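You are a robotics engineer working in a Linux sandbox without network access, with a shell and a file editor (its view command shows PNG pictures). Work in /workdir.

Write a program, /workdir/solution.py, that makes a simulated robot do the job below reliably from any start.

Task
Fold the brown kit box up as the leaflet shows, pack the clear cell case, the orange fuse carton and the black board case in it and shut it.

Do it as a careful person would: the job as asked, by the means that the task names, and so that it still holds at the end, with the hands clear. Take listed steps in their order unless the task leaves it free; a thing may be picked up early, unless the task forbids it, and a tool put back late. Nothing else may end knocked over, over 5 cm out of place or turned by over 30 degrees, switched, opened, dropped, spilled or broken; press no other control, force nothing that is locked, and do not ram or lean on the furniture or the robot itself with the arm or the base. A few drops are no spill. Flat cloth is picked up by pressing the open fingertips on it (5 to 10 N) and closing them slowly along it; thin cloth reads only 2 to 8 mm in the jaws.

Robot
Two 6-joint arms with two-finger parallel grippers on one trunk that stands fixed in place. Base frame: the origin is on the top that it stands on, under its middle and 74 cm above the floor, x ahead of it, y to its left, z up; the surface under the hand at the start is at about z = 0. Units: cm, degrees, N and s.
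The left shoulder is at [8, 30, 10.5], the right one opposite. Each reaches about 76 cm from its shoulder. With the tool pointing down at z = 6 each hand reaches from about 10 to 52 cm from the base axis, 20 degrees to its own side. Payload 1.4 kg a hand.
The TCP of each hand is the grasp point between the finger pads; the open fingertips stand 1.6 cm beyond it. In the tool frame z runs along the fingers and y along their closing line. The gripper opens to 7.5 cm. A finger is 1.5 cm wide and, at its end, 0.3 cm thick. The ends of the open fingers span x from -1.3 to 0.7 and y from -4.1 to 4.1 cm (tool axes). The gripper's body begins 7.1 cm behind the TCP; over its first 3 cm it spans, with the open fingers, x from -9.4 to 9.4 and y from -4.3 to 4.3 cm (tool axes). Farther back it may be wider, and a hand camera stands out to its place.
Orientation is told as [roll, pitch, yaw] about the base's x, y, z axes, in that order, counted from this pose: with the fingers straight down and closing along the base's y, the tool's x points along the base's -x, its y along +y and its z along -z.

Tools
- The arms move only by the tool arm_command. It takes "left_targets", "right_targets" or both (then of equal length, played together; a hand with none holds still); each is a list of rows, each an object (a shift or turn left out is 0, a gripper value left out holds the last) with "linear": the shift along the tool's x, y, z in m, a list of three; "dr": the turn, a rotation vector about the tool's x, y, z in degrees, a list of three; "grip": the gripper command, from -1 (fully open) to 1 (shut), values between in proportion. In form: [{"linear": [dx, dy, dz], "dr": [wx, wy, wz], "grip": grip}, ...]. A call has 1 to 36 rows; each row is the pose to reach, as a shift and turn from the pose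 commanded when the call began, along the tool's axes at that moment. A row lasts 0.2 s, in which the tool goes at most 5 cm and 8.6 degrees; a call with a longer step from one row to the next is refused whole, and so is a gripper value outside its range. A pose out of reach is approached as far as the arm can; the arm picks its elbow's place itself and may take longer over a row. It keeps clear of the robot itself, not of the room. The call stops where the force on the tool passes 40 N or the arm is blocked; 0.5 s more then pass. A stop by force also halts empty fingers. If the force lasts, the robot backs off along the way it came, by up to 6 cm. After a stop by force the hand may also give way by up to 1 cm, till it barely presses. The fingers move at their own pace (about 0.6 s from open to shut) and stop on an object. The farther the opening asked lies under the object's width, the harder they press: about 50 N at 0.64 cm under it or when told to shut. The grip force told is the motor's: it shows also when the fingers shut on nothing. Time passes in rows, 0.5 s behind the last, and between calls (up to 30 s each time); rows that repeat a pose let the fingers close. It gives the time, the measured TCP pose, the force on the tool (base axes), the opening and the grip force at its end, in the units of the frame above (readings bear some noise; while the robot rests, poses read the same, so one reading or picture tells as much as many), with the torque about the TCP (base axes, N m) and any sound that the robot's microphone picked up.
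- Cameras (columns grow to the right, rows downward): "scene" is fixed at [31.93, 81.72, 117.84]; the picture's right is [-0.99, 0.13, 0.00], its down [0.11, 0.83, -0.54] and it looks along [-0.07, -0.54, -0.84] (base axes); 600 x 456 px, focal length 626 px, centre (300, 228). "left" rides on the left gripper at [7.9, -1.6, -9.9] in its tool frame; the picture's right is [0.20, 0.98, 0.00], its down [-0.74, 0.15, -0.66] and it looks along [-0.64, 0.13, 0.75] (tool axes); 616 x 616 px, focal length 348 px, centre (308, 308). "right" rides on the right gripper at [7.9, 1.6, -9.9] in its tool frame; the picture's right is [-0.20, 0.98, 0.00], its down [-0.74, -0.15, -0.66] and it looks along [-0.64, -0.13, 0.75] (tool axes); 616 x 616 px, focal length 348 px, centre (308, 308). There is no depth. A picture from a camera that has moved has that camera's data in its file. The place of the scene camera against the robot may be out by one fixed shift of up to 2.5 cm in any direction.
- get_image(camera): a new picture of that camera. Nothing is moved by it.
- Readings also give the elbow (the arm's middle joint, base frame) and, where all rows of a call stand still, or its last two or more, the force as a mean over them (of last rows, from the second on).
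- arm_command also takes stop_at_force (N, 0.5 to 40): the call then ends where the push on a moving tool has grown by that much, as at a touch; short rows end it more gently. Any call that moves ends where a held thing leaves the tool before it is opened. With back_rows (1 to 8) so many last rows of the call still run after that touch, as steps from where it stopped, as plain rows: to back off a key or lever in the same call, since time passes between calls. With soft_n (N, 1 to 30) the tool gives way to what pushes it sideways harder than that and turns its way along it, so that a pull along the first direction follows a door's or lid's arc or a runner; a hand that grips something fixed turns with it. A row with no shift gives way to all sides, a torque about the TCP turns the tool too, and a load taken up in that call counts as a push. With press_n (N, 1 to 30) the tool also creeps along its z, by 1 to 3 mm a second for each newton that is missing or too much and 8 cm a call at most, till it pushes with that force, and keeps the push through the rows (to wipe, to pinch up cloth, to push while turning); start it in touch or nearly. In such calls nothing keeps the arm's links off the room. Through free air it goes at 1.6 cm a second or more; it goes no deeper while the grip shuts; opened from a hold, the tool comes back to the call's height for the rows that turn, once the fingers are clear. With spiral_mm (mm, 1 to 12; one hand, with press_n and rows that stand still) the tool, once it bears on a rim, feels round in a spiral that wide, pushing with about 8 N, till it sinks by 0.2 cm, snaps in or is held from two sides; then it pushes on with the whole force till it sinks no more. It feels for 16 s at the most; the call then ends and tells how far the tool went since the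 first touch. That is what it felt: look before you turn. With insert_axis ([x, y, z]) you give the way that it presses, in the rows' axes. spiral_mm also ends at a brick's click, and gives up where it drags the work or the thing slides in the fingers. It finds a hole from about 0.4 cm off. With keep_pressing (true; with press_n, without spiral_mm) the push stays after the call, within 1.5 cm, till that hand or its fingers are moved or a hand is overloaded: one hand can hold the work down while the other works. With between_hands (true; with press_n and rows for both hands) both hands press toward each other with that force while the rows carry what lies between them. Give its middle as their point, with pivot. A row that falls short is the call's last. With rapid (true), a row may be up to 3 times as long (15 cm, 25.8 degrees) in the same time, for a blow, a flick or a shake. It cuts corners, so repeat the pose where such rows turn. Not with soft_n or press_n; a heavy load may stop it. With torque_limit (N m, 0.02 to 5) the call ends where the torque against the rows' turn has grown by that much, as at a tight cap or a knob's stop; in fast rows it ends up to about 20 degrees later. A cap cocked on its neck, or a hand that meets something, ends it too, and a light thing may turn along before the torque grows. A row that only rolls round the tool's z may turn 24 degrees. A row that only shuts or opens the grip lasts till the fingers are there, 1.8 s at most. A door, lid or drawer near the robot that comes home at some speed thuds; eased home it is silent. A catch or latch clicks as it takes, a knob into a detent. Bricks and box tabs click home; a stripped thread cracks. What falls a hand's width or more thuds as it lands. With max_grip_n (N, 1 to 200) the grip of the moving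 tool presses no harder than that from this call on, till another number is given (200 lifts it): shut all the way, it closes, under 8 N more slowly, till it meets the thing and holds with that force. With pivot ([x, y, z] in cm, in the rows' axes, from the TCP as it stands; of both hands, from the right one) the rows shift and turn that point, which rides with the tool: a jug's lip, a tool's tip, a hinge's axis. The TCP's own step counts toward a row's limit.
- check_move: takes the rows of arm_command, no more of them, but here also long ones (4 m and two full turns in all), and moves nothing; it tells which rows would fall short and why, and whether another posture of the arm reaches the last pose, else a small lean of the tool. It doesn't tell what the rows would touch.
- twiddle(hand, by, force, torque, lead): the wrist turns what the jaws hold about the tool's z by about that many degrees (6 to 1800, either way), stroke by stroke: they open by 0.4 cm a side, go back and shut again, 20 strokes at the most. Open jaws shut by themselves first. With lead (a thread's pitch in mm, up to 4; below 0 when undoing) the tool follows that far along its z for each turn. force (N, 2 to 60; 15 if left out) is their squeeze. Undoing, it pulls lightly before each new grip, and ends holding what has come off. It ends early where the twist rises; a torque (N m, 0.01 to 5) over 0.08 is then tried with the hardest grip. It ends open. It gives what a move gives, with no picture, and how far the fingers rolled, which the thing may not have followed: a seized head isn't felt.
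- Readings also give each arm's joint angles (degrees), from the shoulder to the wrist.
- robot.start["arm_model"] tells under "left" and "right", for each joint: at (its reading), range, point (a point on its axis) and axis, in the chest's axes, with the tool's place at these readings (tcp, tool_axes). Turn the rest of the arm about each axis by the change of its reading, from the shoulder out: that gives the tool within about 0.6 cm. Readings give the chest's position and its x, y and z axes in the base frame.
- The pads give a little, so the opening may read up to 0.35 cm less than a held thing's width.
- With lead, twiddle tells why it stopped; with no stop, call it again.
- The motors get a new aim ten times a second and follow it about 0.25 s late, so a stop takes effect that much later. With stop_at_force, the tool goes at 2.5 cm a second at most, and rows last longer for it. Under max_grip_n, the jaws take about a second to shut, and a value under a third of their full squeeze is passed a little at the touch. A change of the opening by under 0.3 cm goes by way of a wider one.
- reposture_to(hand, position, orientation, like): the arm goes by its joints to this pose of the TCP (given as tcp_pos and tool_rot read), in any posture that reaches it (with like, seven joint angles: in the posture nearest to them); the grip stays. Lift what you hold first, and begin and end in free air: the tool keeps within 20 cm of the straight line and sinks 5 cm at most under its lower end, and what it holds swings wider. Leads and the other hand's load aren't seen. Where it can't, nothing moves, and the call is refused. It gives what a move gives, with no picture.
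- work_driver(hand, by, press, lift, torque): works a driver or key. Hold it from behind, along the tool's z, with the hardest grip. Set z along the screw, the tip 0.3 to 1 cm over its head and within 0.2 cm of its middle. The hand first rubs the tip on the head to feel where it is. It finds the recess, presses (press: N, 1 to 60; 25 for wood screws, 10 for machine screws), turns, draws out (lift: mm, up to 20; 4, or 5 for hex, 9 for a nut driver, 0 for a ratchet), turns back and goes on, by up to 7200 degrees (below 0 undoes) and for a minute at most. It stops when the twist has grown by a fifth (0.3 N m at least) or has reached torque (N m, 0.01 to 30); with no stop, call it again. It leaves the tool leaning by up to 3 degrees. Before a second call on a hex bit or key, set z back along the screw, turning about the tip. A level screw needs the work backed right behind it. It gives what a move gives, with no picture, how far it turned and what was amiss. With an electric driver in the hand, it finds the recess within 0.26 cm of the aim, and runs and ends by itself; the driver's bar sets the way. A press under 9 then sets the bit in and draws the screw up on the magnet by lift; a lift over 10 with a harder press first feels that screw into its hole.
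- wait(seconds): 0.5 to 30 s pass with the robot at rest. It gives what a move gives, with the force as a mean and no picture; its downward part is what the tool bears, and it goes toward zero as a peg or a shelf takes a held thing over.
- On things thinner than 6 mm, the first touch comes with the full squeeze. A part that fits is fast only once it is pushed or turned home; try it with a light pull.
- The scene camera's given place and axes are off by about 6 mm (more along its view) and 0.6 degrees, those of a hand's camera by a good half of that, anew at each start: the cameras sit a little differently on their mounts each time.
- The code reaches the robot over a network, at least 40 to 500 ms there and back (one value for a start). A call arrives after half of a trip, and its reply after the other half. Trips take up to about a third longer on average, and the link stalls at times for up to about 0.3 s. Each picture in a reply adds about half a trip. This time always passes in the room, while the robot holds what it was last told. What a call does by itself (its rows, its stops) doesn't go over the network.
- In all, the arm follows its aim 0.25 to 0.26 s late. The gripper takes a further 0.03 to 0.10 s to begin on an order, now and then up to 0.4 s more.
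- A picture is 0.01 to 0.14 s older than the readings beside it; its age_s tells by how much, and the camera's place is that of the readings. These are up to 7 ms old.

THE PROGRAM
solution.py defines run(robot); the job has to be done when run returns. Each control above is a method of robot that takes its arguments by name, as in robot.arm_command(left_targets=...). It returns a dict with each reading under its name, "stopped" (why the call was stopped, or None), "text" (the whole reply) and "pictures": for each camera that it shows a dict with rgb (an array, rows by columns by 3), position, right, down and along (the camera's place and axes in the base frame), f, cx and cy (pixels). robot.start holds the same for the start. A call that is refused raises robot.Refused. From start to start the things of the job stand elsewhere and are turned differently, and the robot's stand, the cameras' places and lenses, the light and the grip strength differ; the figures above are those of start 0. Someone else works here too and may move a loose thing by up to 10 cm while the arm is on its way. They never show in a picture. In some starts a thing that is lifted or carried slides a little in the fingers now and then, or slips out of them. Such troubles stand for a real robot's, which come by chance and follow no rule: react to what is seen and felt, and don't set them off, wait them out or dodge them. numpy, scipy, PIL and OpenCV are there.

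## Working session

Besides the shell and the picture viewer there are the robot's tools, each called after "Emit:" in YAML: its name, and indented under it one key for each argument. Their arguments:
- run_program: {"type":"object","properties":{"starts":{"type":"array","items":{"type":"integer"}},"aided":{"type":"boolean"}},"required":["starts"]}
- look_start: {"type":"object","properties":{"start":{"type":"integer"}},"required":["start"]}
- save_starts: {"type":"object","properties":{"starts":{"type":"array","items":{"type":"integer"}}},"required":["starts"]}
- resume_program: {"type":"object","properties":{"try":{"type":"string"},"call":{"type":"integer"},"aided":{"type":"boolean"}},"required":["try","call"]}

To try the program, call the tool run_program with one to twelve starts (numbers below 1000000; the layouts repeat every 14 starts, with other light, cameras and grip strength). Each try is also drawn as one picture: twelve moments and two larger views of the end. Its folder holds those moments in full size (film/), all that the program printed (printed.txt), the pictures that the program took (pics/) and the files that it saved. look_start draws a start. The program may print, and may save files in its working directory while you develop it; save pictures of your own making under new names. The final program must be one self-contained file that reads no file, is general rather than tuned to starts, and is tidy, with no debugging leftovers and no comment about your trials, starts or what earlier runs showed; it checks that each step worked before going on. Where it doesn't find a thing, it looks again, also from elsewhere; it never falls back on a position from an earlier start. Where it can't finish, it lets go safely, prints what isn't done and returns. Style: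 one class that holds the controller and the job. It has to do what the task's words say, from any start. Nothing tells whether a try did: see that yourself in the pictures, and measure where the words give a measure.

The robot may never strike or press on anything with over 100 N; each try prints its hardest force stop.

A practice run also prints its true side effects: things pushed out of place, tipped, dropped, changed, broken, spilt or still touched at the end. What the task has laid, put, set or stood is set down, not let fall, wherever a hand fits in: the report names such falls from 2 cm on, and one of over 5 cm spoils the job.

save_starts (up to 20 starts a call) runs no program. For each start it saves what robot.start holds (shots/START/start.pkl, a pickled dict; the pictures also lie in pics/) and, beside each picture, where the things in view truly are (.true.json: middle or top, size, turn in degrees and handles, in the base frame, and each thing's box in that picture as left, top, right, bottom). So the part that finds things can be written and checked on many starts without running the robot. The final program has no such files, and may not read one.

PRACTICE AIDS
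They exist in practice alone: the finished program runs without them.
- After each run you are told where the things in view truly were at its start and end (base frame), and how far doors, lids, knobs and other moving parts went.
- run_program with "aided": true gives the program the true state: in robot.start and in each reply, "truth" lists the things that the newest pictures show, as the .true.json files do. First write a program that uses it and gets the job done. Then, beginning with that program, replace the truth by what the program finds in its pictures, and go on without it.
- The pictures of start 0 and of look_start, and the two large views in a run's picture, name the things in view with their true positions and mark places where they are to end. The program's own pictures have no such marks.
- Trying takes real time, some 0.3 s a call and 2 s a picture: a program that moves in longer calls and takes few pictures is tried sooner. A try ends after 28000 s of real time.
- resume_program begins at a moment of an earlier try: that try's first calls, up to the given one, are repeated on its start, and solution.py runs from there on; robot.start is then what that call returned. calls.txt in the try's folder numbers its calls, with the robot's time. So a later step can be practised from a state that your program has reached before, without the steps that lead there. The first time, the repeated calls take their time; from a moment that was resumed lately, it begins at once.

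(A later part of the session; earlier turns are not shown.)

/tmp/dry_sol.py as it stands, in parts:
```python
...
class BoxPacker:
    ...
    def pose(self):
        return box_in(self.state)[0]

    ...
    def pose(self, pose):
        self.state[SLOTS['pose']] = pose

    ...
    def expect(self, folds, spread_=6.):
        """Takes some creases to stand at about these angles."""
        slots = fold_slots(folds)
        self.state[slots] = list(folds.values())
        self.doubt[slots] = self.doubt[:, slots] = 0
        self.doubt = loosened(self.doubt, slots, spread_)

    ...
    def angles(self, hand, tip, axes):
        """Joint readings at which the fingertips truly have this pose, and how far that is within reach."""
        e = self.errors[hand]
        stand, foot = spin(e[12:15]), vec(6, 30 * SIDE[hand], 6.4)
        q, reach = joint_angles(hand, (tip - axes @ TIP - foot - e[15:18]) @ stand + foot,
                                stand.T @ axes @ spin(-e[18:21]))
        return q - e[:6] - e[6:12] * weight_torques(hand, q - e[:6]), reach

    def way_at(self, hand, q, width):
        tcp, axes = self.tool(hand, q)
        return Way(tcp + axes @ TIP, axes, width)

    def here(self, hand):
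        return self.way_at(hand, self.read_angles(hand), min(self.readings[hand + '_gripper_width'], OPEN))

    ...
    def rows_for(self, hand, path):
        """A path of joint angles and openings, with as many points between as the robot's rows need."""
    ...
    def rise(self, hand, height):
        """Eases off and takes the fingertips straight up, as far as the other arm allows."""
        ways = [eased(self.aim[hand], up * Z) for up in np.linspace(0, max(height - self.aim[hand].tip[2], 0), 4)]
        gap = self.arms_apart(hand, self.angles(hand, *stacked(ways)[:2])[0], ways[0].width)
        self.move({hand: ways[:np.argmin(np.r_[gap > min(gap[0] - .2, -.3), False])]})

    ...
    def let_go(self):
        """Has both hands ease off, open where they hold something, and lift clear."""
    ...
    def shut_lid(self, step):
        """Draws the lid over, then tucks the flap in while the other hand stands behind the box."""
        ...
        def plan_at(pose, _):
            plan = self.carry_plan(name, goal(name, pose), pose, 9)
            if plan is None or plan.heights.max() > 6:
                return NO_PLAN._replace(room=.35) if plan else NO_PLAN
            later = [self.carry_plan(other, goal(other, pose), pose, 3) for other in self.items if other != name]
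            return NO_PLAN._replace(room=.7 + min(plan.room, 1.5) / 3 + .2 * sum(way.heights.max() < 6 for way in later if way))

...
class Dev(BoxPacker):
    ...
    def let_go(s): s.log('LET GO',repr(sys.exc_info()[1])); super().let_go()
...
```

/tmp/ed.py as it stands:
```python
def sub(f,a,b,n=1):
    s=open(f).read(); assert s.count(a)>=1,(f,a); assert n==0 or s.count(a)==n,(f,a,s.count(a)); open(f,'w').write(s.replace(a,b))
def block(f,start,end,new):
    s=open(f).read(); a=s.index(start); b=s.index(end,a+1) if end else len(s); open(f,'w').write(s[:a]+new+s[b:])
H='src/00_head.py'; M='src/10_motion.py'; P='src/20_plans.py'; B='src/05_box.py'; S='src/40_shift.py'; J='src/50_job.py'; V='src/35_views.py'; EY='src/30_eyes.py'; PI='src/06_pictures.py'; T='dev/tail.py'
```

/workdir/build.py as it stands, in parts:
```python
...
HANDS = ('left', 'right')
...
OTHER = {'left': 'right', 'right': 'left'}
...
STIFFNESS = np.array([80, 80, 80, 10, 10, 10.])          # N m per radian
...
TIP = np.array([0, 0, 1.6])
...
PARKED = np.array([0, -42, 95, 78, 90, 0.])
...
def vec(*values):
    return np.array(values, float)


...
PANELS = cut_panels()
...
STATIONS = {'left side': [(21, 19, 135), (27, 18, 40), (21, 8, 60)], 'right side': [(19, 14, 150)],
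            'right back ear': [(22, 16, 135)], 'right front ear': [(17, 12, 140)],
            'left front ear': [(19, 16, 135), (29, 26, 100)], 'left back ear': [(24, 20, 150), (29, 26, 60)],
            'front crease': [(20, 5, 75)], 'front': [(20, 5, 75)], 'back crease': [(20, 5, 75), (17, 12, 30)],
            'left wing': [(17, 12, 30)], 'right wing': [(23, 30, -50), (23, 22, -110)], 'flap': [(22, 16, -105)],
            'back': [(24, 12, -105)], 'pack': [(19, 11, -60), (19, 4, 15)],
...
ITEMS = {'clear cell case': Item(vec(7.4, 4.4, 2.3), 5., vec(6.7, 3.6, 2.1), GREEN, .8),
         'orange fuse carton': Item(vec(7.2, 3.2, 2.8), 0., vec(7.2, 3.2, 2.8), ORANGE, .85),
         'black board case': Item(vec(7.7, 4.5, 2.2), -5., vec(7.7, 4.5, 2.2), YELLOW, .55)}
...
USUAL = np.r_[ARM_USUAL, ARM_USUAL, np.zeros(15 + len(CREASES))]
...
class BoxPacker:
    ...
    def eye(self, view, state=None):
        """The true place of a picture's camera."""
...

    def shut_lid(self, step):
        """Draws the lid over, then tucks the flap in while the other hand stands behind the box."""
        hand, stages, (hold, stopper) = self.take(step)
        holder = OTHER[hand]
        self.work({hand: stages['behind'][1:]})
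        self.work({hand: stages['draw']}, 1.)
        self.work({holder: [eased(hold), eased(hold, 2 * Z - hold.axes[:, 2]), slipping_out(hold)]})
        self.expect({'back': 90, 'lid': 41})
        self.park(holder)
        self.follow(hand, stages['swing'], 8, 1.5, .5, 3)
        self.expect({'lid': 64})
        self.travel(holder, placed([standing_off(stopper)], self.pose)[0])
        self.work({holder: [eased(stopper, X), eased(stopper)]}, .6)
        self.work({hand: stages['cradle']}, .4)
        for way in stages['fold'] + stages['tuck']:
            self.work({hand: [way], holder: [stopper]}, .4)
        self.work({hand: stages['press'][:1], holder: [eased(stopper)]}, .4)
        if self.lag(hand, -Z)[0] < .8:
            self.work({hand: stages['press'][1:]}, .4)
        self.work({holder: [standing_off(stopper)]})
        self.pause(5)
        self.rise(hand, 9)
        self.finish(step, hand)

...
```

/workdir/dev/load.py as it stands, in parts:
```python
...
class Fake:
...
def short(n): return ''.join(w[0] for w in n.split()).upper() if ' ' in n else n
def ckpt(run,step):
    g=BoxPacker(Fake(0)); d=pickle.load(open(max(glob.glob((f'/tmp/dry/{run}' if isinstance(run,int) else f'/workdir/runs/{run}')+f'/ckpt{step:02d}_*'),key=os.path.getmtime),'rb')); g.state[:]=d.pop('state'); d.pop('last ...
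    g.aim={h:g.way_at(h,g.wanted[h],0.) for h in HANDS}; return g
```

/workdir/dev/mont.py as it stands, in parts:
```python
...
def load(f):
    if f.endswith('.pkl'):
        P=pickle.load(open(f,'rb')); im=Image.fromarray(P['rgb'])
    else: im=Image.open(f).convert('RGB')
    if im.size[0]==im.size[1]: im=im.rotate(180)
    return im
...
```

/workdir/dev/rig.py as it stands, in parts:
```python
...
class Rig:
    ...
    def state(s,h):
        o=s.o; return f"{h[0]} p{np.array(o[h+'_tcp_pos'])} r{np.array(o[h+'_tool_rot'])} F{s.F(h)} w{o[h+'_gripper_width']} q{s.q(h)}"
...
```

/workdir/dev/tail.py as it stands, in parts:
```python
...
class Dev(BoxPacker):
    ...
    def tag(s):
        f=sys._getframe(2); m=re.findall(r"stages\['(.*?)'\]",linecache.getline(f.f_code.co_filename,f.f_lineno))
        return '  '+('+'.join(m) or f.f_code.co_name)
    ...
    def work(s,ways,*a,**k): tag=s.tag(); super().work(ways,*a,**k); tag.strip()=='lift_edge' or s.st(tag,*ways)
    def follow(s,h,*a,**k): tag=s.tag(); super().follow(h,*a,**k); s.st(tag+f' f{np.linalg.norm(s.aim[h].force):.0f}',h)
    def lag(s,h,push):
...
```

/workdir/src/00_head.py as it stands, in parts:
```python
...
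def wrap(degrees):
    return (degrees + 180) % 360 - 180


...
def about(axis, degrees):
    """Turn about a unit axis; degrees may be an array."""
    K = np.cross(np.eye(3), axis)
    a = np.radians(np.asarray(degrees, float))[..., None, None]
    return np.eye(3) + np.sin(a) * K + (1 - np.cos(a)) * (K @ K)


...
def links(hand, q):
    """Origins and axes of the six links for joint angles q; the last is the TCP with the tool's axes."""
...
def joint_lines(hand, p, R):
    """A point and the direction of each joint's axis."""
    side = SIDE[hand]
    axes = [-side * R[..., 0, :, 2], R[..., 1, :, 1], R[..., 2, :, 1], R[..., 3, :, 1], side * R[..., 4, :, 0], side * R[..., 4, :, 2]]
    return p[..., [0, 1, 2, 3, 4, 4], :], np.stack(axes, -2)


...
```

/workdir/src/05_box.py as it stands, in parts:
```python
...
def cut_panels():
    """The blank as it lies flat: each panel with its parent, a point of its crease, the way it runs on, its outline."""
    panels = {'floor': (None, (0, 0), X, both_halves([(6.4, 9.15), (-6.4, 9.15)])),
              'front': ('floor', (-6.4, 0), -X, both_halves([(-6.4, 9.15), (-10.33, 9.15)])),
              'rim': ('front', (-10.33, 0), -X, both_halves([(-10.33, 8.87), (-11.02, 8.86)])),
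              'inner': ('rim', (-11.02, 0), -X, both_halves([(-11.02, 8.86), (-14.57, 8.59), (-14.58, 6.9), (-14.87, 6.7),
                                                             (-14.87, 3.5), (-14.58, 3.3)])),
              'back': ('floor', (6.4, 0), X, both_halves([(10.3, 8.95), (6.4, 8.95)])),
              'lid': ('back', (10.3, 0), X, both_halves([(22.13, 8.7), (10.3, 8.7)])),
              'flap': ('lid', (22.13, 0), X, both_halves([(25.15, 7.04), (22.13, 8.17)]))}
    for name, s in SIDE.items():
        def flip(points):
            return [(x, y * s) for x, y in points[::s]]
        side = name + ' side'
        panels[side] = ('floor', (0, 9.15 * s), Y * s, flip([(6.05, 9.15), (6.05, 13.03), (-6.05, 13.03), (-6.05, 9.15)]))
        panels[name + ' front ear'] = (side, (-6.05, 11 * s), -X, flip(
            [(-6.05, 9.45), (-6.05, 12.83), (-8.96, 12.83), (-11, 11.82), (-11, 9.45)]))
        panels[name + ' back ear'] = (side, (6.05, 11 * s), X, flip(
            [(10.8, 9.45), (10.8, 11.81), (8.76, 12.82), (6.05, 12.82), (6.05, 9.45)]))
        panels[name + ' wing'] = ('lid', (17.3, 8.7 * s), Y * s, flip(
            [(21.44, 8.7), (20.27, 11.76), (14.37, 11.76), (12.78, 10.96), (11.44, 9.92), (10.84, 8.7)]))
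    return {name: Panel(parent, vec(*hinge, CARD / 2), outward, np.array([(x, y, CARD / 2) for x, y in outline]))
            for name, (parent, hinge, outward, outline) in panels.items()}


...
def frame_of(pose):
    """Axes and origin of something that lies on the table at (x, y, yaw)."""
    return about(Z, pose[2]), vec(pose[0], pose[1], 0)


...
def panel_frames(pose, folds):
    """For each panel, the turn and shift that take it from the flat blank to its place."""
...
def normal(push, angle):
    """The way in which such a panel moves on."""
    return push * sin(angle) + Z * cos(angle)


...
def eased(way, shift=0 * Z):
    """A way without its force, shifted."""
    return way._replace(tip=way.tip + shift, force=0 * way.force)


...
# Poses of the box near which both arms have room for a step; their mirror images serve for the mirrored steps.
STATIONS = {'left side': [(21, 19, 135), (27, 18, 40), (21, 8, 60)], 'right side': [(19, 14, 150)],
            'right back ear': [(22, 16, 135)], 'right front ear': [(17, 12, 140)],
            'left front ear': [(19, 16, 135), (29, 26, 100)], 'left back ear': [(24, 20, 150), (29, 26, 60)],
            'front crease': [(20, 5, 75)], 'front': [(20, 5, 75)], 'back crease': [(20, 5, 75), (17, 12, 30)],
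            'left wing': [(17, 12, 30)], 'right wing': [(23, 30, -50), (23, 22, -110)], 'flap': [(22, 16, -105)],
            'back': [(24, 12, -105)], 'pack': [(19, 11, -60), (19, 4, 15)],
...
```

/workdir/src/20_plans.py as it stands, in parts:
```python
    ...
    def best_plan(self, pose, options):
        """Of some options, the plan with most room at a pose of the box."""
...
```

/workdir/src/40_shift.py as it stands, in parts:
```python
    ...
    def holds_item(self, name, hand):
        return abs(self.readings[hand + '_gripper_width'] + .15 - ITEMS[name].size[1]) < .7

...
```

```bash
cd /workdir; for k in 1 3 5 7 11 13; do awk '/STEP 14/{f=1} /STEP 15/{f=0} f' runs/077_start$k/log.txt | grep "under\|fold_wing \w \|meet\|sweep\|see " | sed -E 's/^#[0-9]+ t[0-9]+ +//; s/ +/ /g; s/\[ /[/g; s/ w0\.[01]//g; s/ tilt.*//' | awk '/under/{n++} n==1 {print; m++; if(m>5) exit} n==0{a=b; b=$0} /under/&&n==1{print "  (before: " b ")"}' | cut -c1-150; echo; done
```

```text
under r [17.9 -11.4 0.6] e[0.1 -0.2 -0.1] F[1. -5. -0.] | 
  (before: see right True 61 0 d [0.3 0.3 -0.7] err [-1.1 -0. 0.1] )
fold_wing l [18.1 -0.2 2.1] e[-0. -0. 0.1] F[1. 1. 2.] | box[24.5 29.9 -51. ]
meet l [18.1 -0.2 -0.1] e[-0.2 -0. -0.4] F[2. 5. 26.] r [18.1 -10.9 0.2] e[0.4 -0.3 -0.4] F[1. -6. -1.] | back=16 RW=12 box[25.2 30.2 -51. ]
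sweep f8 r [18.2 -10.7 0.5] e[-0. -1.6 -1.4] F[3. -20. -4.] | RW=13
sweep f16 r [18.2 -10.9 0. ] e[-0.1 -3.8 -1.2] F[-1. -15. 17.] | RW=9
see right True 64 0 d [0.7 0.5 -0.3] err [-1.2 -0.2 0.8] {'RW': 8, 'back': 13}

under r [17.8 -11.3 0.6] e[0.1 -0.1 -0.1] F[1. -5. -2.] | 
  (before: see right True 55 0 d [0. 0.1 0. ] err [-1. 0.1 0.2] )
fold_wing l [18.2 2.2 2.2] e[0. -0.1 0.1] F[-1. -0. 2.] | box[24.4 29.8 -51. ]
meet l [18.1 2.1 -0.1] e[-0.2 -0.2 -0.4] F[-1. 3. 24.] r [17.8 -10.8 0.5] e[-0. -0.1 -0.2] F[0. -4. 1.] | box[25.5 30.7 -52. ]
sweep f1 r [18.3 -8.7 2.1] e[0.1 0.3 0.3] F[2. -7. -0.] |
sweep f4 r [18.5 -6.7 0.6] e[0.2 0.4 -0.6] F[0. -4. 1.] |
see right True 74 21 d [0.8 0.8 -2. ] err [-1.3 -0.3 0.2] {'RW': 10, 'back': 16}

under r [18.9 -11.3 0.5] e[0.1 -0.2 -0.2] F[-0. -6. 0.] | 
  (before: see right True 58 0 d [-0.1 0.1 0.2] err [-0.3 -0.2 -0. ] )
fold_wing l [19.1 2.4 1.9] e[-0.1 0.1 -0.1] F[-0. 1. 2.] | box[24.3 31.5 -50. ]
meet l [19.1 2.4 0.1] e[-0.2 0.1 -0.2] F[-3. 3. 26.] r [19.3 -11.2 0.3] e[0.5 -0.6 -0.4] F[1. -6. 0.] | RW=12
sweep f9 r [19.3 -11. 0.3] e[0. -1.9 -1.5] F[2. -22. -4.] |
sweep f16 r [19.3 -11.1 0. ] e[0. -4.1 -1.3] F[-0. -17. 16.] | RW=10 box[24.7 31.6 -50. ]
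see right True 98 1 d [0.5 0.5 -0. ] err [-0.3 -0.3 0.9] {'RW': 8, 'back': 14}

under r [18.9 -11.2 0.6] e[0.1 -0.2 -0.1] F[2. -5. -1.] | 
  (before: see right True 50 2 d [-0. 0.1 0.1] err [-0.8 0. 0.2] )
fold_wing l [19.2 2.2 2.3] e[0. -0.1 0.1] F[-4. -2. 2.] | box[24.2 30.1 -51. ]
meet l [19.1 2.1 -0.2] e[-0.2 -0.2 -0.5] F[1. 3. 26.] r [19. -10.7 0.3] e[0.2 -0. -0.4] F[0. -4. -2.] | RW=25 box[24.8 30.5 -51. ]
sweep f6 r [19.1 -8.4 2.1] e[-0.2 0.7 0.3] F[2. -13. -2.] | RW=82
sweep f13 r [19.3 -8.2 0. ] e[0.1 -1.2 -1.2] F[0. -10. 10.] | RW=87
see right True 103 6 d [0.9 0.9 -1.3] err [-0.6 -0. -0.1] {'RW': 10, 'back': 16}

under r [18.9 -11.4 0.5] e[0.1 -0.3 -0.2] F[2. -4. 0.] | 
  (before: see right None 15 13 d [0. 0. 0.] err [-0.5 0.6 0.7] )
fold_wing l [18.2 2.3 2.1] e[0. -0. 0.1] F[-0. 1. 1.] |
meet l [18.2 2.3 -0.1] e[-0.1 -0. -0.4] F[1. 3. 25.] r [18.7 -10.5 0.8] e[-0.1 0.2 0.1] F[2. -4. -1.] | box[24.7 30.3 -51. ]
sweep f1 r [18.4 -8.8 2. ] e[0.1 0.3 0.2] F[5. -8. -2.] |
sweep f4 r [18.3 -6.6 0.8] e[0. 0.4 -0.5] F[1. -5. 1.] |
see right True 70 0 d [0.6 0.6 0.3] err [-0.7 0.3 1. ] {'RW': 35, 'back': 16}

under r [18.4 -11.1 0.3] e[0.1 -0.2 -0.1] F[2. -5. 0.] | 
  (before: see right True 65 1 d [-0.1 0.1 0.5] err [-1.3 -0.3 -0.1] )
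fold_wing l [18.1 2.3 1.9] e[-0.1 0. -0. ] F[-0. 1. 2.] | box[24.4 30.1 -51. ]
meet l [18.1 2.2 -0.3] e[-0.2 -0.1 -0.6] F[1. 5. 24.] r [18.3 -10.8 0.3] e[0. -0.1 -0.2] F[1. -3. -0.] | RW=11 box[25.1 30.6 -51. ]
sweep f8 r [18.3 -10.6 0.4] e[0. -1.6 -1.4] F[3. -18. -4.] |
sweep f16 r [18.3 -10.7 -0.2] e[0. -3.7 -1.4] F[1. -17. 14.] | RW=5
see right True 97 0 d [0.7 0.8 0. ] err [-1.2 -0.1 0.9] {'RW': 8, 'back': 16}
```

```bash
cd /workdir; which gcc cc g++ clang tcc; python3 -c "import numba" ; python3 -c "import mujoco"; for k in 3 7 9 10 12; do echo "=== $k"; awk '/STEP 20/{f=1} f' runs/077_start$k/log.txt | grep "PLAN\|swing\|cradle\|shut_lid . .* . \[\|press\|SAW" | sed -E 's/^#[0-9]+ t[0-9]+ +//; s/ +/ /g; s/\[ /[/g; s/ w0\.[01]//g; s/ F\[[^]]*\]//g; s/hold.*//; s/shut_lid //' | awk '{print} /SAW/{exit}' | cut -c1-140; done
```

```text
=== 3
PLAN shut [20.8 13.5 -160. ] 1.6 left [16.8 -4.5 13.7] [0. 0.3 -1. ] -1 
swing f5 l [-4.4 -5.1 9. ] e[0.8 -0.6 -0.5] w6.8 | lid=60
cradle l [-3.4 -5. 8.6] e[0.2 -0.5 -0.3] w3.6 | lid=65 flap=70
l [-2.4 -5. 8.4] e[1.1 -0.5 -0.2] w3.2 r [6.9 -4.5 1.9] e[-0.3 0.1 -0. ] | back=86 flap=106
l [-2.1 -5.1 8. ] e[1.4 -0.6 -0.1] w2.7 r [6.8 -4.5 2. ] e[-0.4 0.1 0. ] | flap=130 box[21.8 13.6 -161. ]
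l [-2.2 -5.1 7.1] e[1.7 -0.6 0. ] w2.7 r [6.7 -4.5 2. ] e[-0.5 0.1 0.1] | lid=70 flap=137
l [-2.2 -5.1 6.4] e[1.9 -0.6 0.2] w2.8 r [6.7 -4.5 2. ] e[-0.5 0.1 0.1] | lid=74 flap=140
l [-1.6 -5. 6.5] e[2.7 -0.5 1.2] w2.4 r [6.9 -4.5 1.9] e[-0.3 0.1 -0. ] | RBE=89 back=84 lid=77 flap=148 tilt3 z0.5
press l [-3.3 -5.1 5.4] e[1.5 -0.6 0.3] w3.7 r [7. -4.7 1.9] e[-0.2 -0. -0. ] | back=91 lid=76 flap=129 box[22.2 13.8 -162. ]
press l [-4.5 -5.3 4.3] e[0.9 -0.8 -0.2] w4.4 | lid=93 flap=88
SAW back 49/30±1.7 lid 54/68±1.7 flap 74/108±2.2 | back=30 lid=68 flap=108 LBE=87 box[20. 12. -177.]
=== 7
PLAN shut [22.2 9. 30.3] 0.7 right [17.3 -4.5 13.1] [0.2 0.5 -0.8] 1 
swing f1 r [-5.2 -4.9 9.1] e[0. -0.4 -0.4] w6.8 | back=74 box[15.4 10.3 -11. ]
cradle r [-4.3 -5. 8.2] e[-0.7 -0.5 -0.7] w3.6 | back=52 lid=13 flap=112 RW=146 box[13.6 11.9 -21. ]
r [-2.6 -5.1 8.4] e[0.9 -0.6 -0.2] w3.2 l [4.4 -3.6 2.7] e[-2.7 1. 0.7] | lid=23 flap=98 RW=153 box[14.5 11.7 -14. ]
r [-1.6 -5.8 7.5] e[1.9 -1.3 -0.5] w2.9 l [4.1 -3.4 2.8] e[-3. 1.1 0.8] | back=47 lid=39 flap=87 RW=141 box[16.6 11.2 -10. ]
r [-1.5 -5.8 7.4] e[2.4 -1.3 0.3] w2.8 l [4.2 -3.4 2.8] e[-3. 1.1 0.8] | back=45 lid=42 flap=84 RW=147
r [-1.4 -5.8 7. ] e[2.8 -1.3 0.8] w2.8 l [4.1 -3.4 2.8] e[-3. 1.1 0.8] | back=42 lid=47 flap=79 RW=151 box[16.8 11.3 -11. ]
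r [-1.3 -5.7 6.5] e[3.1 -1.2 1.2] w2.8 l [4.1 -3.4 2.8] e[-3. 1.1 0.8] | back=39 lid=51 flap=75 RW=155 box[16.9 11.4 -12. ]
press r [-4.9 -5.9 3.2] e[-0.2 -1.4 -1.9] w3.6 l [6. -4.6 2.4] e[-1.2 -0. 0.4] | back=43 lid=37 flap=99 RW=103 box[16. 12.6 -20. ]
press r [-6.2 -6.4 1.9] e[-0.8 -1.9 -2.6] w4.4 | flap=101 box[15.9 12.7 -21. ]
SAW back 38/33±2.3 lid 17/23±3.0 flap 70/67±2.4 | back=33 lid=23 flap=67 box[13.3 14.6 -34. ]
=== 9
PLAN shut [19.4 4. 14.2] 0.6 right [17.3 -4.5 13.1] [0.2 0.5 -0.8] -1 
swing f2 r [-4.9 -5. 9.1] e[0.3 -0.5 -0.4] w6.8 | lid=62
cradle r [-4. -4.9 8.5] e[-0.4 -0.4 -0.4] w3.6 | back=88 lid=70 flap=48 box[19. 4. 13.]
r [-3.7 -4.9 8.2] e[-0.2 -0.4 -0.3] w3.2 l [6.7 -4.5 1.8] e[-0.4 0.1 -0.1] | back=84 lid=74 flap=70 RBE=89
r [-2.2 -4.9 8.1] e[1.3 -0.4 0.1] w2.8 l [5.7 -4.8 2.2] e[-1.4 -0.2 0.2] | back=90 lid=72 flap=48 box[18.3 3.8 10. ]
r [-2. -4.9 7.5] e[1.9 -0.4 0.5] w2.8 l [5.7 -4.8 2.2] e[-1.5 -0.1 0.3] | lid=74
r [-2.3 -5. 6.8] e[1.9 -0.5 0.5] w2.8 l [5.6 -4.8 2.2] e[-1.5 -0.1 0.3] | lid=79
r [-2.5 -5. 6.1] e[1.9 -0.5 0.7] w2.8 l [5.6 -4.7 2.2] e[-1.6 -0.1 0.3] | lid=84 flap=42
press r [-3.4 -4.6 5.8] e[1.3 -0.1 0.6] w3.5 l [6.4 -4.8 1.8] e[-0.7 -0.2 -0.1] | flap=30 box[17.3 3.9 6. ]
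press r [-4.2 -4.5 5. ] e[1.2 0. 0.5] w4.4 | lid=86 flap=27 box[16.2 3.4 2. ]
SAW back 51/52±1.3 lid 52/51±1.2 flap 76/40±6.0 | back=52 lid=51 flap=40 box[22. 3. 28.]
=== 10
PLAN shut [19.3 -4. -15.2] 0.5 right [16.8 -4.5 13.7] [0. 0.3 -1. ] -1 
swing f5 r [-5.2 -5. 8.6] e[-0. -0.5 -0.9] w6.8 | lid=64 box[19.9 -3.5 -15. ]
cradle r [-3.8 -5.1 8.6] e[-0.1 -0.6 -0.3] w3.6 | back=86 lid=66 flap=76
r [-2.9 -5.2 8.2] e[0.6 -0.7 -0.3] w3.3 l [6.3 -4.6 1.9] e[-0.7 -0. -0.2] | back=84 lid=69 flap=108
r [-2.8 -5.2 7.7] e[0.7 -0.7 -0.4] w2.6 l [6.3 -4.6 1.9] e[-0.7 -0. -0.2] | lid=72 flap=126 box[19.7 -3.5 -16. ]
r [-2.5 -5.2 7.1] e[1.4 -0.7 0. ] w2.8 l [6.3 -4.6 1.8] e[-0.7 -0. -0.2] | LBE=89 flap=134
r [-2.8 -5.1 6.2] e[1.3 -0.6 0. ] w2.8 l [6.3 -4.6 1.9] e[-0.7 -0. -0.2] | lid=77
r [-3. -5.1 5.7] e[1.3 -0.6 0.3] w2.9 l [6.3 -4.6 1.8] e[-0.8 -0. -0.2] | lid=80
press r [-4.4 -5. 4.7] e[0.3 -0.5 -0.4] w3.7 l [6.7 -4.6 1.8] e[-0.4 -0. -0.2] | back=91 flap=113 box[19.4 -3.5 -17. ]
press r [-4.9 -5.3 4.3] e[0.5 -0.8 -0.2] w4.4 | lid=94 flap=86 box[19. -3.5 -19. ]
SAW back 100/87±1.2 lid 76/92±1.0 flap 76/87±6.1 | back=87
=== 12
PLAN shut [19.6 7.7 29.3] 0.9 left [16.8 4.5 13.7] [0. -0.3 -1. ] 1 
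swing f5 l [-4.8 4.8 9.1] e[0.4 0.3 -0.4] w6.8 | lid=61
SAW back 50/50±1.1 lid 32/32±1.2 flap 70/64±4.3 | back=50 RBE=88 lid=32 box[19.5 7.5 30. ]which: no gcc in (/usr/local/sbin:/usr/local/bin:/usr/sbin:/usr/bin:/sbin:/bin)
which: no cc in (/usr/local/sbin:/usr/local/bin:/usr/sbin:/usr/bin:/sbin:/bin)
which: no g++ in (/usr/local/sbin:/usr/local/bin:/usr/sbin:/usr/bin:/sbin:/bin)
which: no clang in (/usr/local/sbin:/usr/local/bin:/usr/sbin:/usr/bin:/sbin:/bin)
which: no tcc in (/usr/local/sbin:/usr/local/bin:/usr/sbin:/usr/bin:/sbin:/bin)
Traceback (most recent call last):
  File "<string>", line 1, in <module>
    import numba
ModuleNotFoundError: No module named 'numba'
```

```bash
cd /workdir; python3 -c "import mujoco; print(mujoco.__version__)"; python3 -m pip list 2>/dev/null | head -40
```

```text
3.10.0
```

```bash
cd /workdir; sed -n 1,15p src/00_head.py; sed -n 34,50p src/00_head.py; sed -n 107,118p src/00_head.py; sed -n 145,157p src/00_head.py; cat dev/load.py; cat src/07_state.py | sed -n 1,32p
```

```text
"""Folds the kit box, packs the three things and shuts the lid.

Lengths are in cm, angles in degrees, forces in N. The box frame has its origin in the middle of the
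box's floor, X toward the lid and Y to the left of that.
"""
import re
from collections import namedtuple
from contextlib import suppress
from itertools import product

import cv2
import numpy as np
from scipy import ndimage, sparse
from scipy.spatial.transform import Rotation


# Balls round the links: link number, place in the link's axes, radius.
BALLS = np.array([
    [0, 0, 0, -2, 4.5], [1, 0, 0, 0, 4.5], [1, 0, 0, 7, 3.5], [1, 0, 0, 13, 3.5], [1, 0, 0, 20, 3.8],
    [2, 0, 0, 0, 5], [2, 5, 0, 5, 4.4], [2, 11, 0, 6, 3.3], [2, 17, 0, 6, 3.3], [3, 0, 0, 0, 3.8],
    [3, 5.5, 0, -7.4, 4.6], [4, 0, 0, 0, 3.6], [5, -4.4, 0, -13, 3.6],
    [5, -1.8, 2.2, -8.4, 2.7], [5, -1.8, -2.2, -8.4, 2.7], [5, -6.8, 2.2, -8.4, 2.7], [5, -6.8, -2.2, -8.4, 2.7],
    [5, 3.8, -.9, -11.5, 1.3], [5, 8.4, -1.6, -10.4, 2.3],
    [5, -1.6, 1, -4.5, 2.3], [5, -1.6, -1, -4.5, 2.3], [5, -6, 1, -5, 2.1], [5, -6, -1, -5, 2.1],
    [5, -1.2, .3, -1.4, 1.7], [5, -1.2, -.3, -1.4, 1.7], [5, 0, .1, .8, .8], [5, 0, -.1, .8, .8]])
BULK = BALLS[:, 4] + np.r_[0, .9, .7, .3, .4, 1.8, 1.4, .8, 1.1, 1.2, .6, np.zeros(10), .6, .6, np.zeros(4)]      # toward the other arm
FEET = np.array([(6, 30 * s + y, 2.6) for s in (1, -1) for y in (-7.3, -3.6, 3.6, 7.3)])      # balls round the arms' base plates
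WRIST, CAMERA, FINGERS = 9, 17, 19                        # first ball of each group

# One point of a hand's way: fingertips' middle, tool axes, opening, force to exert, and which finger exerts it.
Way = namedtuple('Way', 'tip axes width force finger', defaults=(0., np.zeros(3), 0))

def links(hand, q):
    """Origins and axes of the six links for joint angles q; the last is the TCP with the tool's axes."""
    side, q = SIDE[hand], np.asarray(q, float)
    R = [about(Z, -side * q[..., 0])]
    for axis, angle in ((Y, q[..., 1]), (Y, q[..., 2] - 90), (Y, q[..., 3] - 90), (X, side * (q[..., 4] - 90))):
        R.append(R[-1] @ about(axis, angle))
    R.append(R[-1] @ about(Z, side * q[..., 5]) @ DOWN)
    p = [vec(6, 30 * side, 6.4) + 0 * R[0][..., 0]]
    for k, step in ((0, (2, 0, 4.1)), (1, (0, 0, 26.4)), (2, (24.5, 0, 6)), (3, (0, 0, -7.4)), (5, (4.4, 0, 16.6))):
        p.append(p[-1] + R[k] @ vec(*step))
    return np.stack(p, -2), np.stack(R, -3)

def joint_lines(hand, p, R):
    """A point and the direction of each joint's axis."""
    side = SIDE[hand]
    axes = [-side * R[..., 0, :, 2], R[..., 1, :, 1], R[..., 2, :, 1], R[..., 3, :, 1], side * R[..., 4, :, 0], side * R[..., 4, :, 2]]
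    return p[..., [0, 1, 2, 3, 4, 4], :], np.stack(axes, -2)


def joint_torques(hand, p, R, point, force):
    """Torques (N m) of a force at a point of the tool about the six joints."""
    pivots, axes = joint_lines(hand, p, R)
    return np.sum(axes * np.cross(point[..., None, :] - pivots, np.asarray(force, float)[..., None, :]), -1) / 100


import glob,pickle,json,time,sys,os
for _f in [None]:
    _src=''.join(open(f).read() for f in sorted(glob.glob('/workdir/src/*.py')))
    exec(compile(_src,'/workdir/build.py','exec')); open('/workdir/build.py','w').write(_src)
np.set_printoptions(precision=2,suppress=True,linewidth=170)
class Fake:
    def __init__(s,k): s.start=pickle.load(open(f'/workdir/shots/{k}/start.pkl','rb'))
def truths(k):
    T={}
    for f in glob.glob(f'/workdir/shots/{k}/pics/*.true.json'):
        J=json.load(open(f))
        for t in (J if isinstance(J,list) else J['things']): T[t['name']]=t
    return T
def blocks_of(T):
    B=[]
    if 'leaflet' in T: t=T['leaflet']; B.append(block(t['centre'],t['yaw'],t['size'],22))
    if 'parts bin' in T: t=T['parts bin']; B.append(block(t['centre'],t['yaw'],t['size']))
    return B
def short(n): return ''.join(w[0] for w in n.split()).upper() if ' ' in n else n
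def ckpt(run,step):
    g=BoxPacker(Fake(0)); d=pickle.load(open(max(glob.glob((f'/tmp/dry/{run}' if isinstance(run,int) else f'/workdir/runs/{run}')+f'/ckpt{step:02d}_*'),key=os.path.getmtime),'rb')); g.state[:]=d.pop('state'); d.pop('last'); g.__dict__.update(d); g.readings=dict(g.readings)
    g.aim={h:g.way_at(h,g.wanted[h],0.) for h in HANDS}; return g


# ---------------------------------------------------------------- what the pictures correct
# For each arm: its joints' offsets and sag, its stand's turn and shift, its tool's turn, its camera's turn and shift.
# Then the scene camera's turn and shift, the box's pose, its folds, and the shake of a camera in one picture.
CREASES = list(PANELS)[1:]
SLOTS = {'left': slice(0, 27), 'right': slice(27, 54), 'scene': slice(54, 60), 'pose': slice(60, 63),
         'folds': slice(63, -6), 'shake': slice(-6, None)}
ARM_USUAL = np.r_[np.zeros(6), 0, .03, -.1, .7, .9, 0, 0, -.4, np.zeros(13)]
ARM_UNSURE = np.r_[1, 1, 2, 3, 2, 2, .01, .1, .15, .6, .7, .3, np.repeat([.8, .6, 1, .5, .25], 3)]
USUAL = np.r_[ARM_USUAL, ARM_USUAL, np.zeros(15 + len(CREASES))]
UNSURE = np.r_[ARM_UNSURE, ARM_UNSURE, np.repeat([.6, 1.5], 3), 3, 3, 8, np.full(len(CREASES), .4), np.repeat([.12, .05], 3)]
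LOOSE = vec(2, 2, 6)


def lineage(name):
    return [name] + lineage(PANELS[name].parent) if PANELS[name].parent else []


CARRIED = {crease: [name for name in PANELS if crease in lineage(name)] for crease in CREASES}


def error_rates(hand, q, point):
    """How the tool turns (three rows) and a point of it shifts (three more) with each error of an arm and of a camera there."""
    p, R = links(hand, q)
    (pivots, axes), tool, none = joint_lines(hand, p, R), R[5].T, np.zeros((3, 3))
    turns = np.vstack([axes, axes * weight_torques(hand, q)[:, None], np.eye(3), none, tool, tool, none])
    shifts = np.radians(np.cross(turns, point - np.vstack([pivots] * 2 + [p[0]] * 6 + [p[5]] * 3 + [point] * 6)))
    shifts[15:18], shifts[24:] = np.eye(3), tool
    return np.c_[turns, shifts].T
```

```bash
mkdir -p /workdir/dev && cd /workdir && cat > dev/mj.py <<'EOF'
# own MuJoCo model of the two arms and the box's back half, for trying recipes offline
import mujoco, sys, linecache
def S_(v): return ' '.join(f'{x:.6g}' for x in np.ravel(v))
def quat(R): return np.roll(Rotation.from_matrix(R).as_quat(),1)
LEN={'back':17.9,'lid':17.4,'flap':16.3,'left wing':10.6,'right wing':10.6,'left back ear':3.4,'right back ear':3.4}
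FIXED={'left side':89,'right side':89,'front':89,'rim':84,'inner':96}
Q0=np.array([0,0,90,90,90,0.]); DEAD=np.radians([.28,.75,.45,.6,.55,.5]); PLAY=np.radians([.22,0,0,.55,.55,.5])
def build(P):
    assets=[]; acts=[]; eq=[]; body=''
    def mesh(n,V): assets.append(f'<mesh name="{n}" vertex="{S_(V/100)}"/>'); return n
    for h in HANDS:
        p,R=links(h,Q0); piv,ax=joint_lines(h,p,R); s=f'<body pos="{S_(P["off"][h]/100)}">'
        for j in range(6):
            s+=f'<body gravcomp="1"><inertial pos="{S_(piv[j]/100)}" mass="{.5 if j<3 else .15}" diaginertia=".001 .001 .001"/><joint name="{h}{j}" pos="{S_(piv[j]/100)}" axis="{S_(ax[j])}" damping="{STIFFNESS[j]*.08}" armature="{.05 if j<3 else .004}" frictionloss="{STIFFNESS[j]*DEAD[j]*P["jf"]}" solreffriction=".005 1" solimpfriction=".99 .999 .001"/>'
            acts.append(f'<position name="{h}{j}" joint="{h}{j}" kp="{STIFFNESS[j]}"/>')
            if PLAY[j]: s+=f'<joint name="{h}p{j}" pos="{S_(piv[j]/100)}" axis="{S_(ax[j])}" damping="{STIFFNESS[j]*.08}" armature=".004" stiffness="{STIFFNESS[j]*2.5}" range="{-PLAY[j]} {PLAY[j]}" solreflimit=".005 1"/>'
        s+=f'<body name="{h}tool" pos="{S_((p[5]+R[5]@TIP)/100)}" quat="{S_(quat(R[5]))}">'
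        for f in (1,-1):
            V=np.array([(x,f*y,-d) for d in (0,5.5) for x in (.7,-.4-.9*d) for y in (0,.25+.17*d)])
            s+=f'<body gravcomp="1"><joint name="{h}f{f}" type="slide" axis="0 {f} 0" damping="40" armature=".3" range="0 .0375"/><geom name="{h}f{f}" type="mesh" mesh="{mesh(h+str(f),V)}" mass=".03" friction="{P["mu"]}" priority="1" contype="2" conaffinity="1"/></body>'
        eq.append(f'<joint joint1="{h}f1" joint2="{h}f-1" solref=".005 1" solimp=".99 .999 .001"/>'); acts.append(f'<position name="{h}g" joint="{h}f1" kp="30000" forcerange="-60 60"/>')
        body+=s+'</body>'*8
    fr=panel_frames((0,0,0),FIXED)
    def geom(n,R=np.eye(3),t=0*Z):
        o=PANELS[n].outline; V=np.vstack([o+.15*Z,o-.15*Z])@R.T+t
        return f'<geom name="{n}" type="mesh" mesh="{mesh(n,V)}" density="{P["rho"]}"/>'
    def hinged(n,kids='',R=np.eye(3),t=0*Z):
        p=PANELS[n]; M=LEN[n]*P['c']/100*P.get(n+' c',1)
        acts.append(f'<position name="{n}" joint="{n}" kp="{M/np.radians(P["yield"])}" forcerange="{-M} {M}"/>')
        return f'<body pos="{S_(t/100)}" quat="{S_(quat(R))}"><joint name="{n}" pos="{S_(p.hinge/100)}" axis="{S_(np.cross(p.outward,Z))}" damping="{M*.04}" armature="3e-5" range="-1.5 3.0" stiffness="{M*P["hard"]}"/>{geom(n)}{kids}</body>'
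    b='<body name="box"><freejoint name="box"/>'+geom('floor')+''.join(geom(n,*fr[n]) for n in FIXED)
    for h in HANDS: b+=hinged(h+' back ear','',*fr[h+' side'])
    if P.get('packed'):
        for n,it in ITEMS.items(): b+=f'<geom type="box" size="{S_(it.size/200)}" pos="{S_(vec(0,it.slot,.3+it.size[2]/2)/100)}" mass=".05"/>'
    b+=hinged('back',hinged('lid',hinged('flap')+hinged('left wing')+hinged('right wing')))+'</body>'
    return mujoco.MjModel.from_xml_string(f'''<mujoco><compiler angle="radian"/><option timestep=".002" cone="elliptic" impratio="20" integrator="implicitfast" noslip_iterations="2"><flag filterparent="enable"/></option>
<default><geom solref=".005 1" solimp=".98 .998 .0005" friction="{P["muc"]}"/></default><asset>{"".join(assets)}</asset>
<worldbody><geom type="plane" size="1 1 .1" friction="{P["mut"]}" priority="1"/>{body}{b}</worldbody>
<contact>{"".join(f'<pair geom1="{h} back ear" geom2="{g}" friction="{P["muc"]} {P["muc"]} 0 0 0" solref=".005 1" solimp=".98 .998 .0005"/>' for h in HANDS for g in ())}</contact><equality>{"".join(eq)}</equality><actuator>{"".join(acts)}</actuator></mujoco>''')
def params(seed,**kw):
    r=np.random.default_rng(seed); e=kw.pop('err',1)
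    P=dict(off={h:r.normal(size=3)*vec(.22,.22,.18)*e for h in HANDS},mu=r.uniform(.45,1.),muc=r.uniform(.4,.5),mut=r.uniform(.35,.5),c=r.uniform(1.05,1.3),jf=r.uniform(.8,1.2),rho=185,hard=.05,
           box=r.normal(size=3)*vec(.12,.12,.7)*e,trip=r.uniform(.1,.7),u=r.random(4)); P['yield']=13; P.update(kw); return P
class MJ(BoxPacker):
    plans={}; verbose=False
    def __init__(s,P,pose,folds,rests):
        super().__init__(FAKE); s.P=P; s.m=build(P); s.d=mujoco.MjData(s.m); s.state[:60]=0; s.pose=pose; s.readings=dict(s.readings,stopped=None,text=''); s.hardest=0; s.notes=[]
        s.expect({**FIXED,'left back ear':90,'right back ear':90,'left front ear':90,'right front ear':90,**folds}); m,d=s.m,s.d
        s.qa={h:[m.joint(f'{h}{j}').qposadr[0] for j in range(6)] for h in HANDS}; s.ca={h:[m.actuator(f'{h}{j}').id for j in range(7) if j<6]+[m.actuator(h+'g').id] for h in HANDS}
        s.cq=[m.joint(n).qposadr[0] for n in LEN]; s.cc=[m.actuator(n).id for n in LEN]; s.cj=[m.joint(n).id for n in LEN]
        d.qpos[s.cq]=d.ctrl[s.cc]=m.qpos_spring[s.cq]=np.radians([{'left back ear':90,'right back ear':90,**folds,**rests}.get(n,0) for n in LEN])
        tp=pose+P['box']; d.joint('box').qpos=np.r_[tp[:2]/100,0,quat(about(Z,tp[2]))]; s.target={}
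        for h in HANDS: s.jump(h,PARKED,0.)
        s.tick(10)
    def jump(s,h,q,w):
        s.sent[h]=s.wanted[h]=q; s.aim[h]=s.way_at(h,q,w); s.target[h]=np.r_[np.radians(q-Q0),w/200]; s.d.ctrl[s.ca[h]]=s.target[h]; s.d.qpos[s.qa[h]]=s.target[h][:6]; s.trailing[h]=np.zeros(6)
        for f in (1,-1): s.d.joint(f'{h}f{f}').qpos=w/200
    def tick(s,n):
        d=s.d
        for _ in range(n):
            for h in HANDS:
                c=d.ctrl[s.ca[h]]; step=(s.target[h]-c)*.2; step[6]=np.clip(s.target[h][6]-c[6],-.0008,.0008); d.ctrl[s.ca[h]]=c+step
            q,r=d.qpos[s.cq],d.ctrl[s.cc]; r=r+(np.abs(q-r)>np.radians(13))*(.6*q-r)*.02/3.3*(np.sign(q-r)==np.sign(.6*q-r)); d.ctrl[s.cc]=s.m.qpos_spring[s.cq]=r
            mujoco.mj_step(s.m,d,10)
        for h in HANDS: s.readings[h+'_gripper_width']=200*d.joint(h+'f1').qpos[0]
    def read_angles(s,h): return np.degrees(s.d.qpos[s.qa[h]])+Q0 if hasattr(s,'qa') else PARKED
    def send(s,paths,**o):
        paths={h:s.rows_for(h,p) for h,p in paths.items()}
        for k in range(max(map(len,paths.values()))):
            for half in (.5,1):
                for h,p in paths.items():
                    r=p[min(k,len(p)-1)]; s.target[h]=s.target[h]+(np.r_[np.radians(r[:6]-Q0),r[6]/200]-s.target[h])*half
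                s.tick(5)
            s.hardest=max(s.hardest,*(np.linalg.norm(s.force(h)) for h in HANDS))
        s.sent.update({h:p[-1,:6] for h,p in paths.items()}); s.tick(25); s.tick(int(s.P['trip']*50))
    def force(s,h):
        mujoco.mj_rnePostConstraint(s.m,s.d); return sum(s.d.cfrc_ext[s.m.geom(f'{h}f{f}').bodyid[0],3:] for f in (1,-1))
    def pause(s,t): s.tick(int(50*t))
    def travel(s,h,w): s.jump(h,s.angles(h,w.tip,w.axes)[0],w.width); s.aim[h]=eased(w); s.tick(s.slow)
    slow=10
    def park(s,h,needed=None):
        s.jump(h,PARKED,0.); s.tick(s.slow)
    def confirm_box(s,h): pass
    def bring(s,step,options,plan_at):
        key=(step,tuple(s.pose.round()),s.P.get('pick'))
        if key not in s.plans: s.plans[key]=plan_at(s.pose,[o for o in options if s.P.get('pick',lambda o:True)(o)])
        return s.plans[key]
    def options(s,step): return [] if (step,tuple(s.pose.round()),s.P.get('pick')) in s.plans else super().options(step)
    def finish(s,step,hand,*a,**k): s.said=(a,k); s.rise(OTHER[hand],6.5); s.rise(hand,12); s.pause(2)
    def tf(s): return dict(zip(LEN,np.degrees(s.d.qpos[s.cq])))
    def rests(s): return dict(zip(LEN,np.degrees(s.d.ctrl[s.cc])))
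    def tbox(s):
        q=s.d.joint('box').qpos; R,t=frame_of(s.pose); T=Rotation.from_quat(np.roll(q[3:],-1)).as_matrix(); p=q[:3]*100+T@(6.4*X)-t
        return np.r_[(R.T@p)[:2]-(6.4,0),wrap(np.degrees(np.arctan2(T[1,0],T[0,0]))-s.pose[2])]
    def st(s,tag,*hands):
        R,t=frame_of(s.pose); o=[]
        for h in hands: w=s.here(h); o.append(f"{h[0]} {R.T@(w.tip-t)} e{R.T@(w.tip-s.aim[h].tip)} F{(R.T@s.force(h)).round(0)} w{w.width:.1f}")
        F=s.tf(); line=' '.join([f't{s.d.time:.0f}',tag,*o,'|',*[f'{short(n)}={F[n]:.0f}' for n in s.show],f'box{s.tbox()}']); line=re.sub(r'\[ ','[',re.sub(' +',' ',line)); s.notes.append(line)
        if s.verbose: print(line)
    show=('back','lid','flap')
    def tag(s):
        f=sys._getframe(2); return '+'.join(re.findall(r"stages\['(.*?)'\]",linecache.getline(f.f_code.co_filename,f.f_lineno))) or f.f_code.co_name
    def work(s,ways,*a,**k): tag=s.tag(); super().work(ways,*a,**k); s.st(tag,*ways)
    def follow(s,h,*a,**k): tag=s.tag(); r=super().follow(h,*a,**k); s.st(tag+f' f{np.linalg.norm(s.aim[h].force):.0f}',h); return r
FAKE=Fake(0); np.set_printoptions(precision=1)
def shut_trial(seed,pose=(21,13.7,-160),rest=None,verbose=False,**kw):
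    P=params(seed,packed=1,**kw); rest=rest or 48+26*P['u'][0]
    g=MJ(P,vec(*pose),{'back':47,'lid':0,'flap':65,'left wing':100,'right wing':100},{'flap':rest,'left wing':96+7*P['u'][1],'right wing':96+7*P['u'][2]}); g.verbose=verbose; g.rest0=rest
    try: g.shut_lid('shut')
    except Trouble as t: g.said=str(t); g.let_go(); g.pause(3)
    return g
EOF
cat > /tmp/m1.py <<'EOF'
exec(open('/workdir/dev/load.py').read()); exec(open('/workdir/dev/mj.py').read())
t=time.time(); g=shut_trial(0,rest=62,verbose=True,err=0,mu=.8); print(g.tf(),g.rests(),g.hardest,time.time()-t)
t=time.time(); g=shut_trial(0,rest=62,err=0,mu=.8); print(time.time()-t)
EOF
python3 /tmp/m1.py 2>&1 | cut -c1-200 | sed 's/np.float64//g'
```

```text
Traceback (most recent call last):
  File "/tmp/m1.py", line 2, in <module>
    t=time.time(); g=shut_trial(0,rest=62,verbose=True,err=0,mu=.8); print(g.tf(),g.rests(),g.hardest,time.time()-t)
                     ~~~~~~~~~~^^^^^^^^^^^^^^^^^^^^^^^^^^^^^^^^^^^^
  File "<string>", line 109, in shut_trial
  File "/workdir/build.py", line 2332, in shut_lid
    hand, stages, (hold, stopper) = self.take(step)
                                    ~~~~~~~~~^^^^^^
  File "/workdir/build.py", line 2193, in take
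    holder, hold = OTHER[plan.hand], plan.holds[0]
                   ~~~~~^^^^^^^^^^^
KeyError: None
```

```bash
cd /workdir && cat > /tmp/m1.py <<'EOF'
exec(open('/workdir/dev/load.py').read()); exec(open('/workdir/dev/mj.py').read())
P=params(0,packed=1)
g=MJ(P,vec(21,13.7,-160),{'back':47,'lid':0,'flap':65,'left wing':100,'right wing':100},{})
print(g.folds,g.pose,g.tf(),g.tbox())
o=g.options('shut'); print(len(o),[len(h.ways.tip) for h in o[0].holds])
for p in STATIONS['shut']+[(21,13.7,-160)]: print(p,g.best_plan(vec(*p),o)[:2])
EOF
python3 /tmp/m1.py 2>&1 | cut -c1-700 | sed 's/np.float64//g'
```

```text
{'front': (89.0), 'rim': (84.0), 'inner': (96.0), 'back': (47.0), 'lid': (0.0), 'flap': (65.0), 'left side': (89.0), 'left front ear': (90.0), 'left back ear': (90.0), 'left wing': (100.0), 'right side': (89.0), 'right front ear': (90.0), 'right back ear': (90.0), 'right wing': (100.0)} [  21.    13.7 -160. ] {'back': (46.24528728274529), 'lid': (-0.47347019653351646), 'flap': (65.0064315930258), 'left wing': (100.00210827020962), 'right wing': (100.00285455184672), 'left back ear': (89.99989393
120 [104, 68]
(19, 4, 15) ((0.81476523999644), 'left')
(21, 6, 30) ((0.3258537679630836), 'left')
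(24, -6, 60) ((0.48195364222029563), 'right')
(21, 14, -160) (-1.0, None)
(21, 13.7, -160) (-1.0, None)
```

```bash
cd /workdir && python3 - <<'EOF'
exec(open('/tmp/ed.py').read())
sub('dev/mj.py',"        if key not in s.plans: s.plans[key]=plan_at(s.pose,[o for o in options if s.P.get('pick',lambda o:True)(o)])\n","        if key not in s.plans: s.state[:54]=USUAL[:54]; s.plans[key]=plan_at(s.pose,[o for o in options if s.P.get('pick',lambda o:True)(o)]); s.state[:54]=0\n")
EOF
cat > /tmp/m1.py <<'EOF'
exec(open('/workdir/dev/load.py').read()); exec(open('/workdir/dev/mj.py').read())
g=ckpt('077_start5',20); g.pose=vec(21,13.9,-160); print(g.best_plan(g.pose,g.options('shut'))[:2], g.errors['left'][:12],g.errors['right'][:12])
t=time.time(); g=shut_trial(0,(19,4,15),rest=62,verbose=True,err=0,mu=.8); print(g.tf(),g.rests(),g.hardest,time.time()-t)
t=time.time(); g=shut_trial(0,(19,4,15),rest=62,err=0,mu=.8); print(time.time()-t)
EOF
python3 /tmp/m1.py 2>&1 | cut -c1-260 | sed 's/np.float64//g'
```

```text
((1.0281353690057453), 'left') [-0.3  0.5  0.7 -0.6 -0.3  2.7  0.   0.  -0.1  0.9  1.1 -0. ] [ 0.1 -0.2 -0.1 -0.4  0.9 -2.1  0.   0.   0.   0.6  0.3 -0. ]
t2 take r [-2.5 6. 3.8] e[0. 0. 0.2] F[0. 0. 0.] w0.0 | back=46 lid=-0 flap=62 box[0. -0. -0.2]
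t4 take r [-2.6 6.3 2.6] e[-0.1 0.3 -0. ] F[-1. 1. 5.] w-0.0 | back=46 lid=-0 flap=62 box[0. 0.1 -0.4]
t6 take l [16.4 -4.5 15. ] e[-0. 0. -0.] F[0. 0. 0.] w6.8 | back=46 lid=-0 flap=62 box[-0.2 0.1 -0.9]
t7 behind l [15.9 -4.5 9.9] e[0. 0. -0.1] F[0. 0. 0.] w6.8 | back=46 lid=-0 flap=62 box[-0.3 0. -1.5]
t13 draw l [-2.2 -4.6 11.4] e[1. -0.1 -0.3] F[3. -2. -1.] w6.8 | back=91 lid=18 flap=62 box[-1.9 -1.7 -13.5]
t16 shut_lid r [-7.2 6. 7. ] e[0. -0. -0.2] F[0. 0. 0.] w-0.0 | back=56 lid=8 flap=62 box[-11.7 1.9 -22.7]
t22 swing f1 l [-5. -4.2 9.2] e[0.2 0.3 -0.3] F[1. -0. 0.] w6.8 | back=56 lid=7 flap=62 box[-13.8 2.6 -23.9]
t25 shut_lid r [7. -4.5 2. ] e[0. -0.1 -0.1] F[0. 0. 0.] w0.0 | back=56 lid=7 flap=62 box[-13.8 2.6 -23.9]
t27 cradle l [-3.6 -3.4 8.6] e[-0. 1.1 -0.3] F[3. 3. 8.] w3.7 | back=54 lid=12 flap=62 box[-14.8 3.1 -15.9]
t29 shut_lid l [-3.1 -3.5 8.9] e[0.4 1. 0.4] F[-2. 4. 9.] w3.3 r [4.4 -4.8 2.3] e[-2.6 -0.3 0.2] F[0. 0. 0.] w-0.0 | back=46 lid=32 flap=62 box[-13.8 2.9 -14.1]
t30 shut_lid l [-2.3 -3.7 8.5] e[1.2 0.8 0.5] F[-1. 3. 8.] w2.9 r [4.4 -4.8 2.3] e[-2.6 -0.3 0.2] F[0. 0. 0.] w-0.0 | back=53 lid=35 flap=62 box[-11.8 1.8 -10.6]
t32 shut_lid l [-2.4 -3.6 7.2] e[1.5 0.9 0.1] F[-0. 1. 5.] w2.8 r [4.4 -4.8 2.3] e[-2.6 -0.3 0.2] F[0. 0. 0.] w-0.0 | back=58 lid=33 flap=62 box[-11.2 1.7 -10.1]
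t33 shut_lid l [-2.5 -3.6 6.3] e[1.7 0.9 0.1] F[-1. -1. 3.] w2.8 r [4.4 -4.8 2.3] e[-2.6 -0.3 0.2] F[0. 0. 0.] w-0.0 | back=59 lid=34 flap=62 box[-11.1 1.6 -10.2]
t35 shut_lid l [-2.6 -3.5 5.5] e[1.7 1. 0.1] F[-1. 1. 0.] w2.8 r [4.4 -4.8 2.3] e[-2.6 -0.3 0.2] F[0. 0. 0.] w-0.0 | back=60 lid=36 flap=62 box[-11.1 1.6 -10.3]
t36 press l [-4.7 -3.5 4.3] e[0.1 1. -0.9] F[1. -0. 1.] w3.6 r [6.1 -4.2 1.8] e[-0.8 0.3 -0.2] F[0. 0. 0.] w0.0 | back=58 lid=25 flap=62 box[-13.1 1.9 -14.4]
t39 press l [-5.6 -1.8 2.2] e[-0.2 2.7 -2.2] F[0. 0. 0.] w4.4 | back=51 lid=19 flap=62 box[-13.7 2.2 -14.9]
t40 shut_lid r [7.9 -4.3 5.3] e[-0.1 0.2 0.1] F[0. 0. 0.] w-0.0 | back=51 lid=19 flap=62 box[-13.6 2.2 -15. ]
{'back': (54.06789190105202), 'lid': (21.242819927355306), 'flap': (62.01663814536117), 'left wing': (102.04327107582282), 'right wing': (99.79105013744885), 'left back ear': (89.99999749965914), 'rig
2.1312036514282227
```

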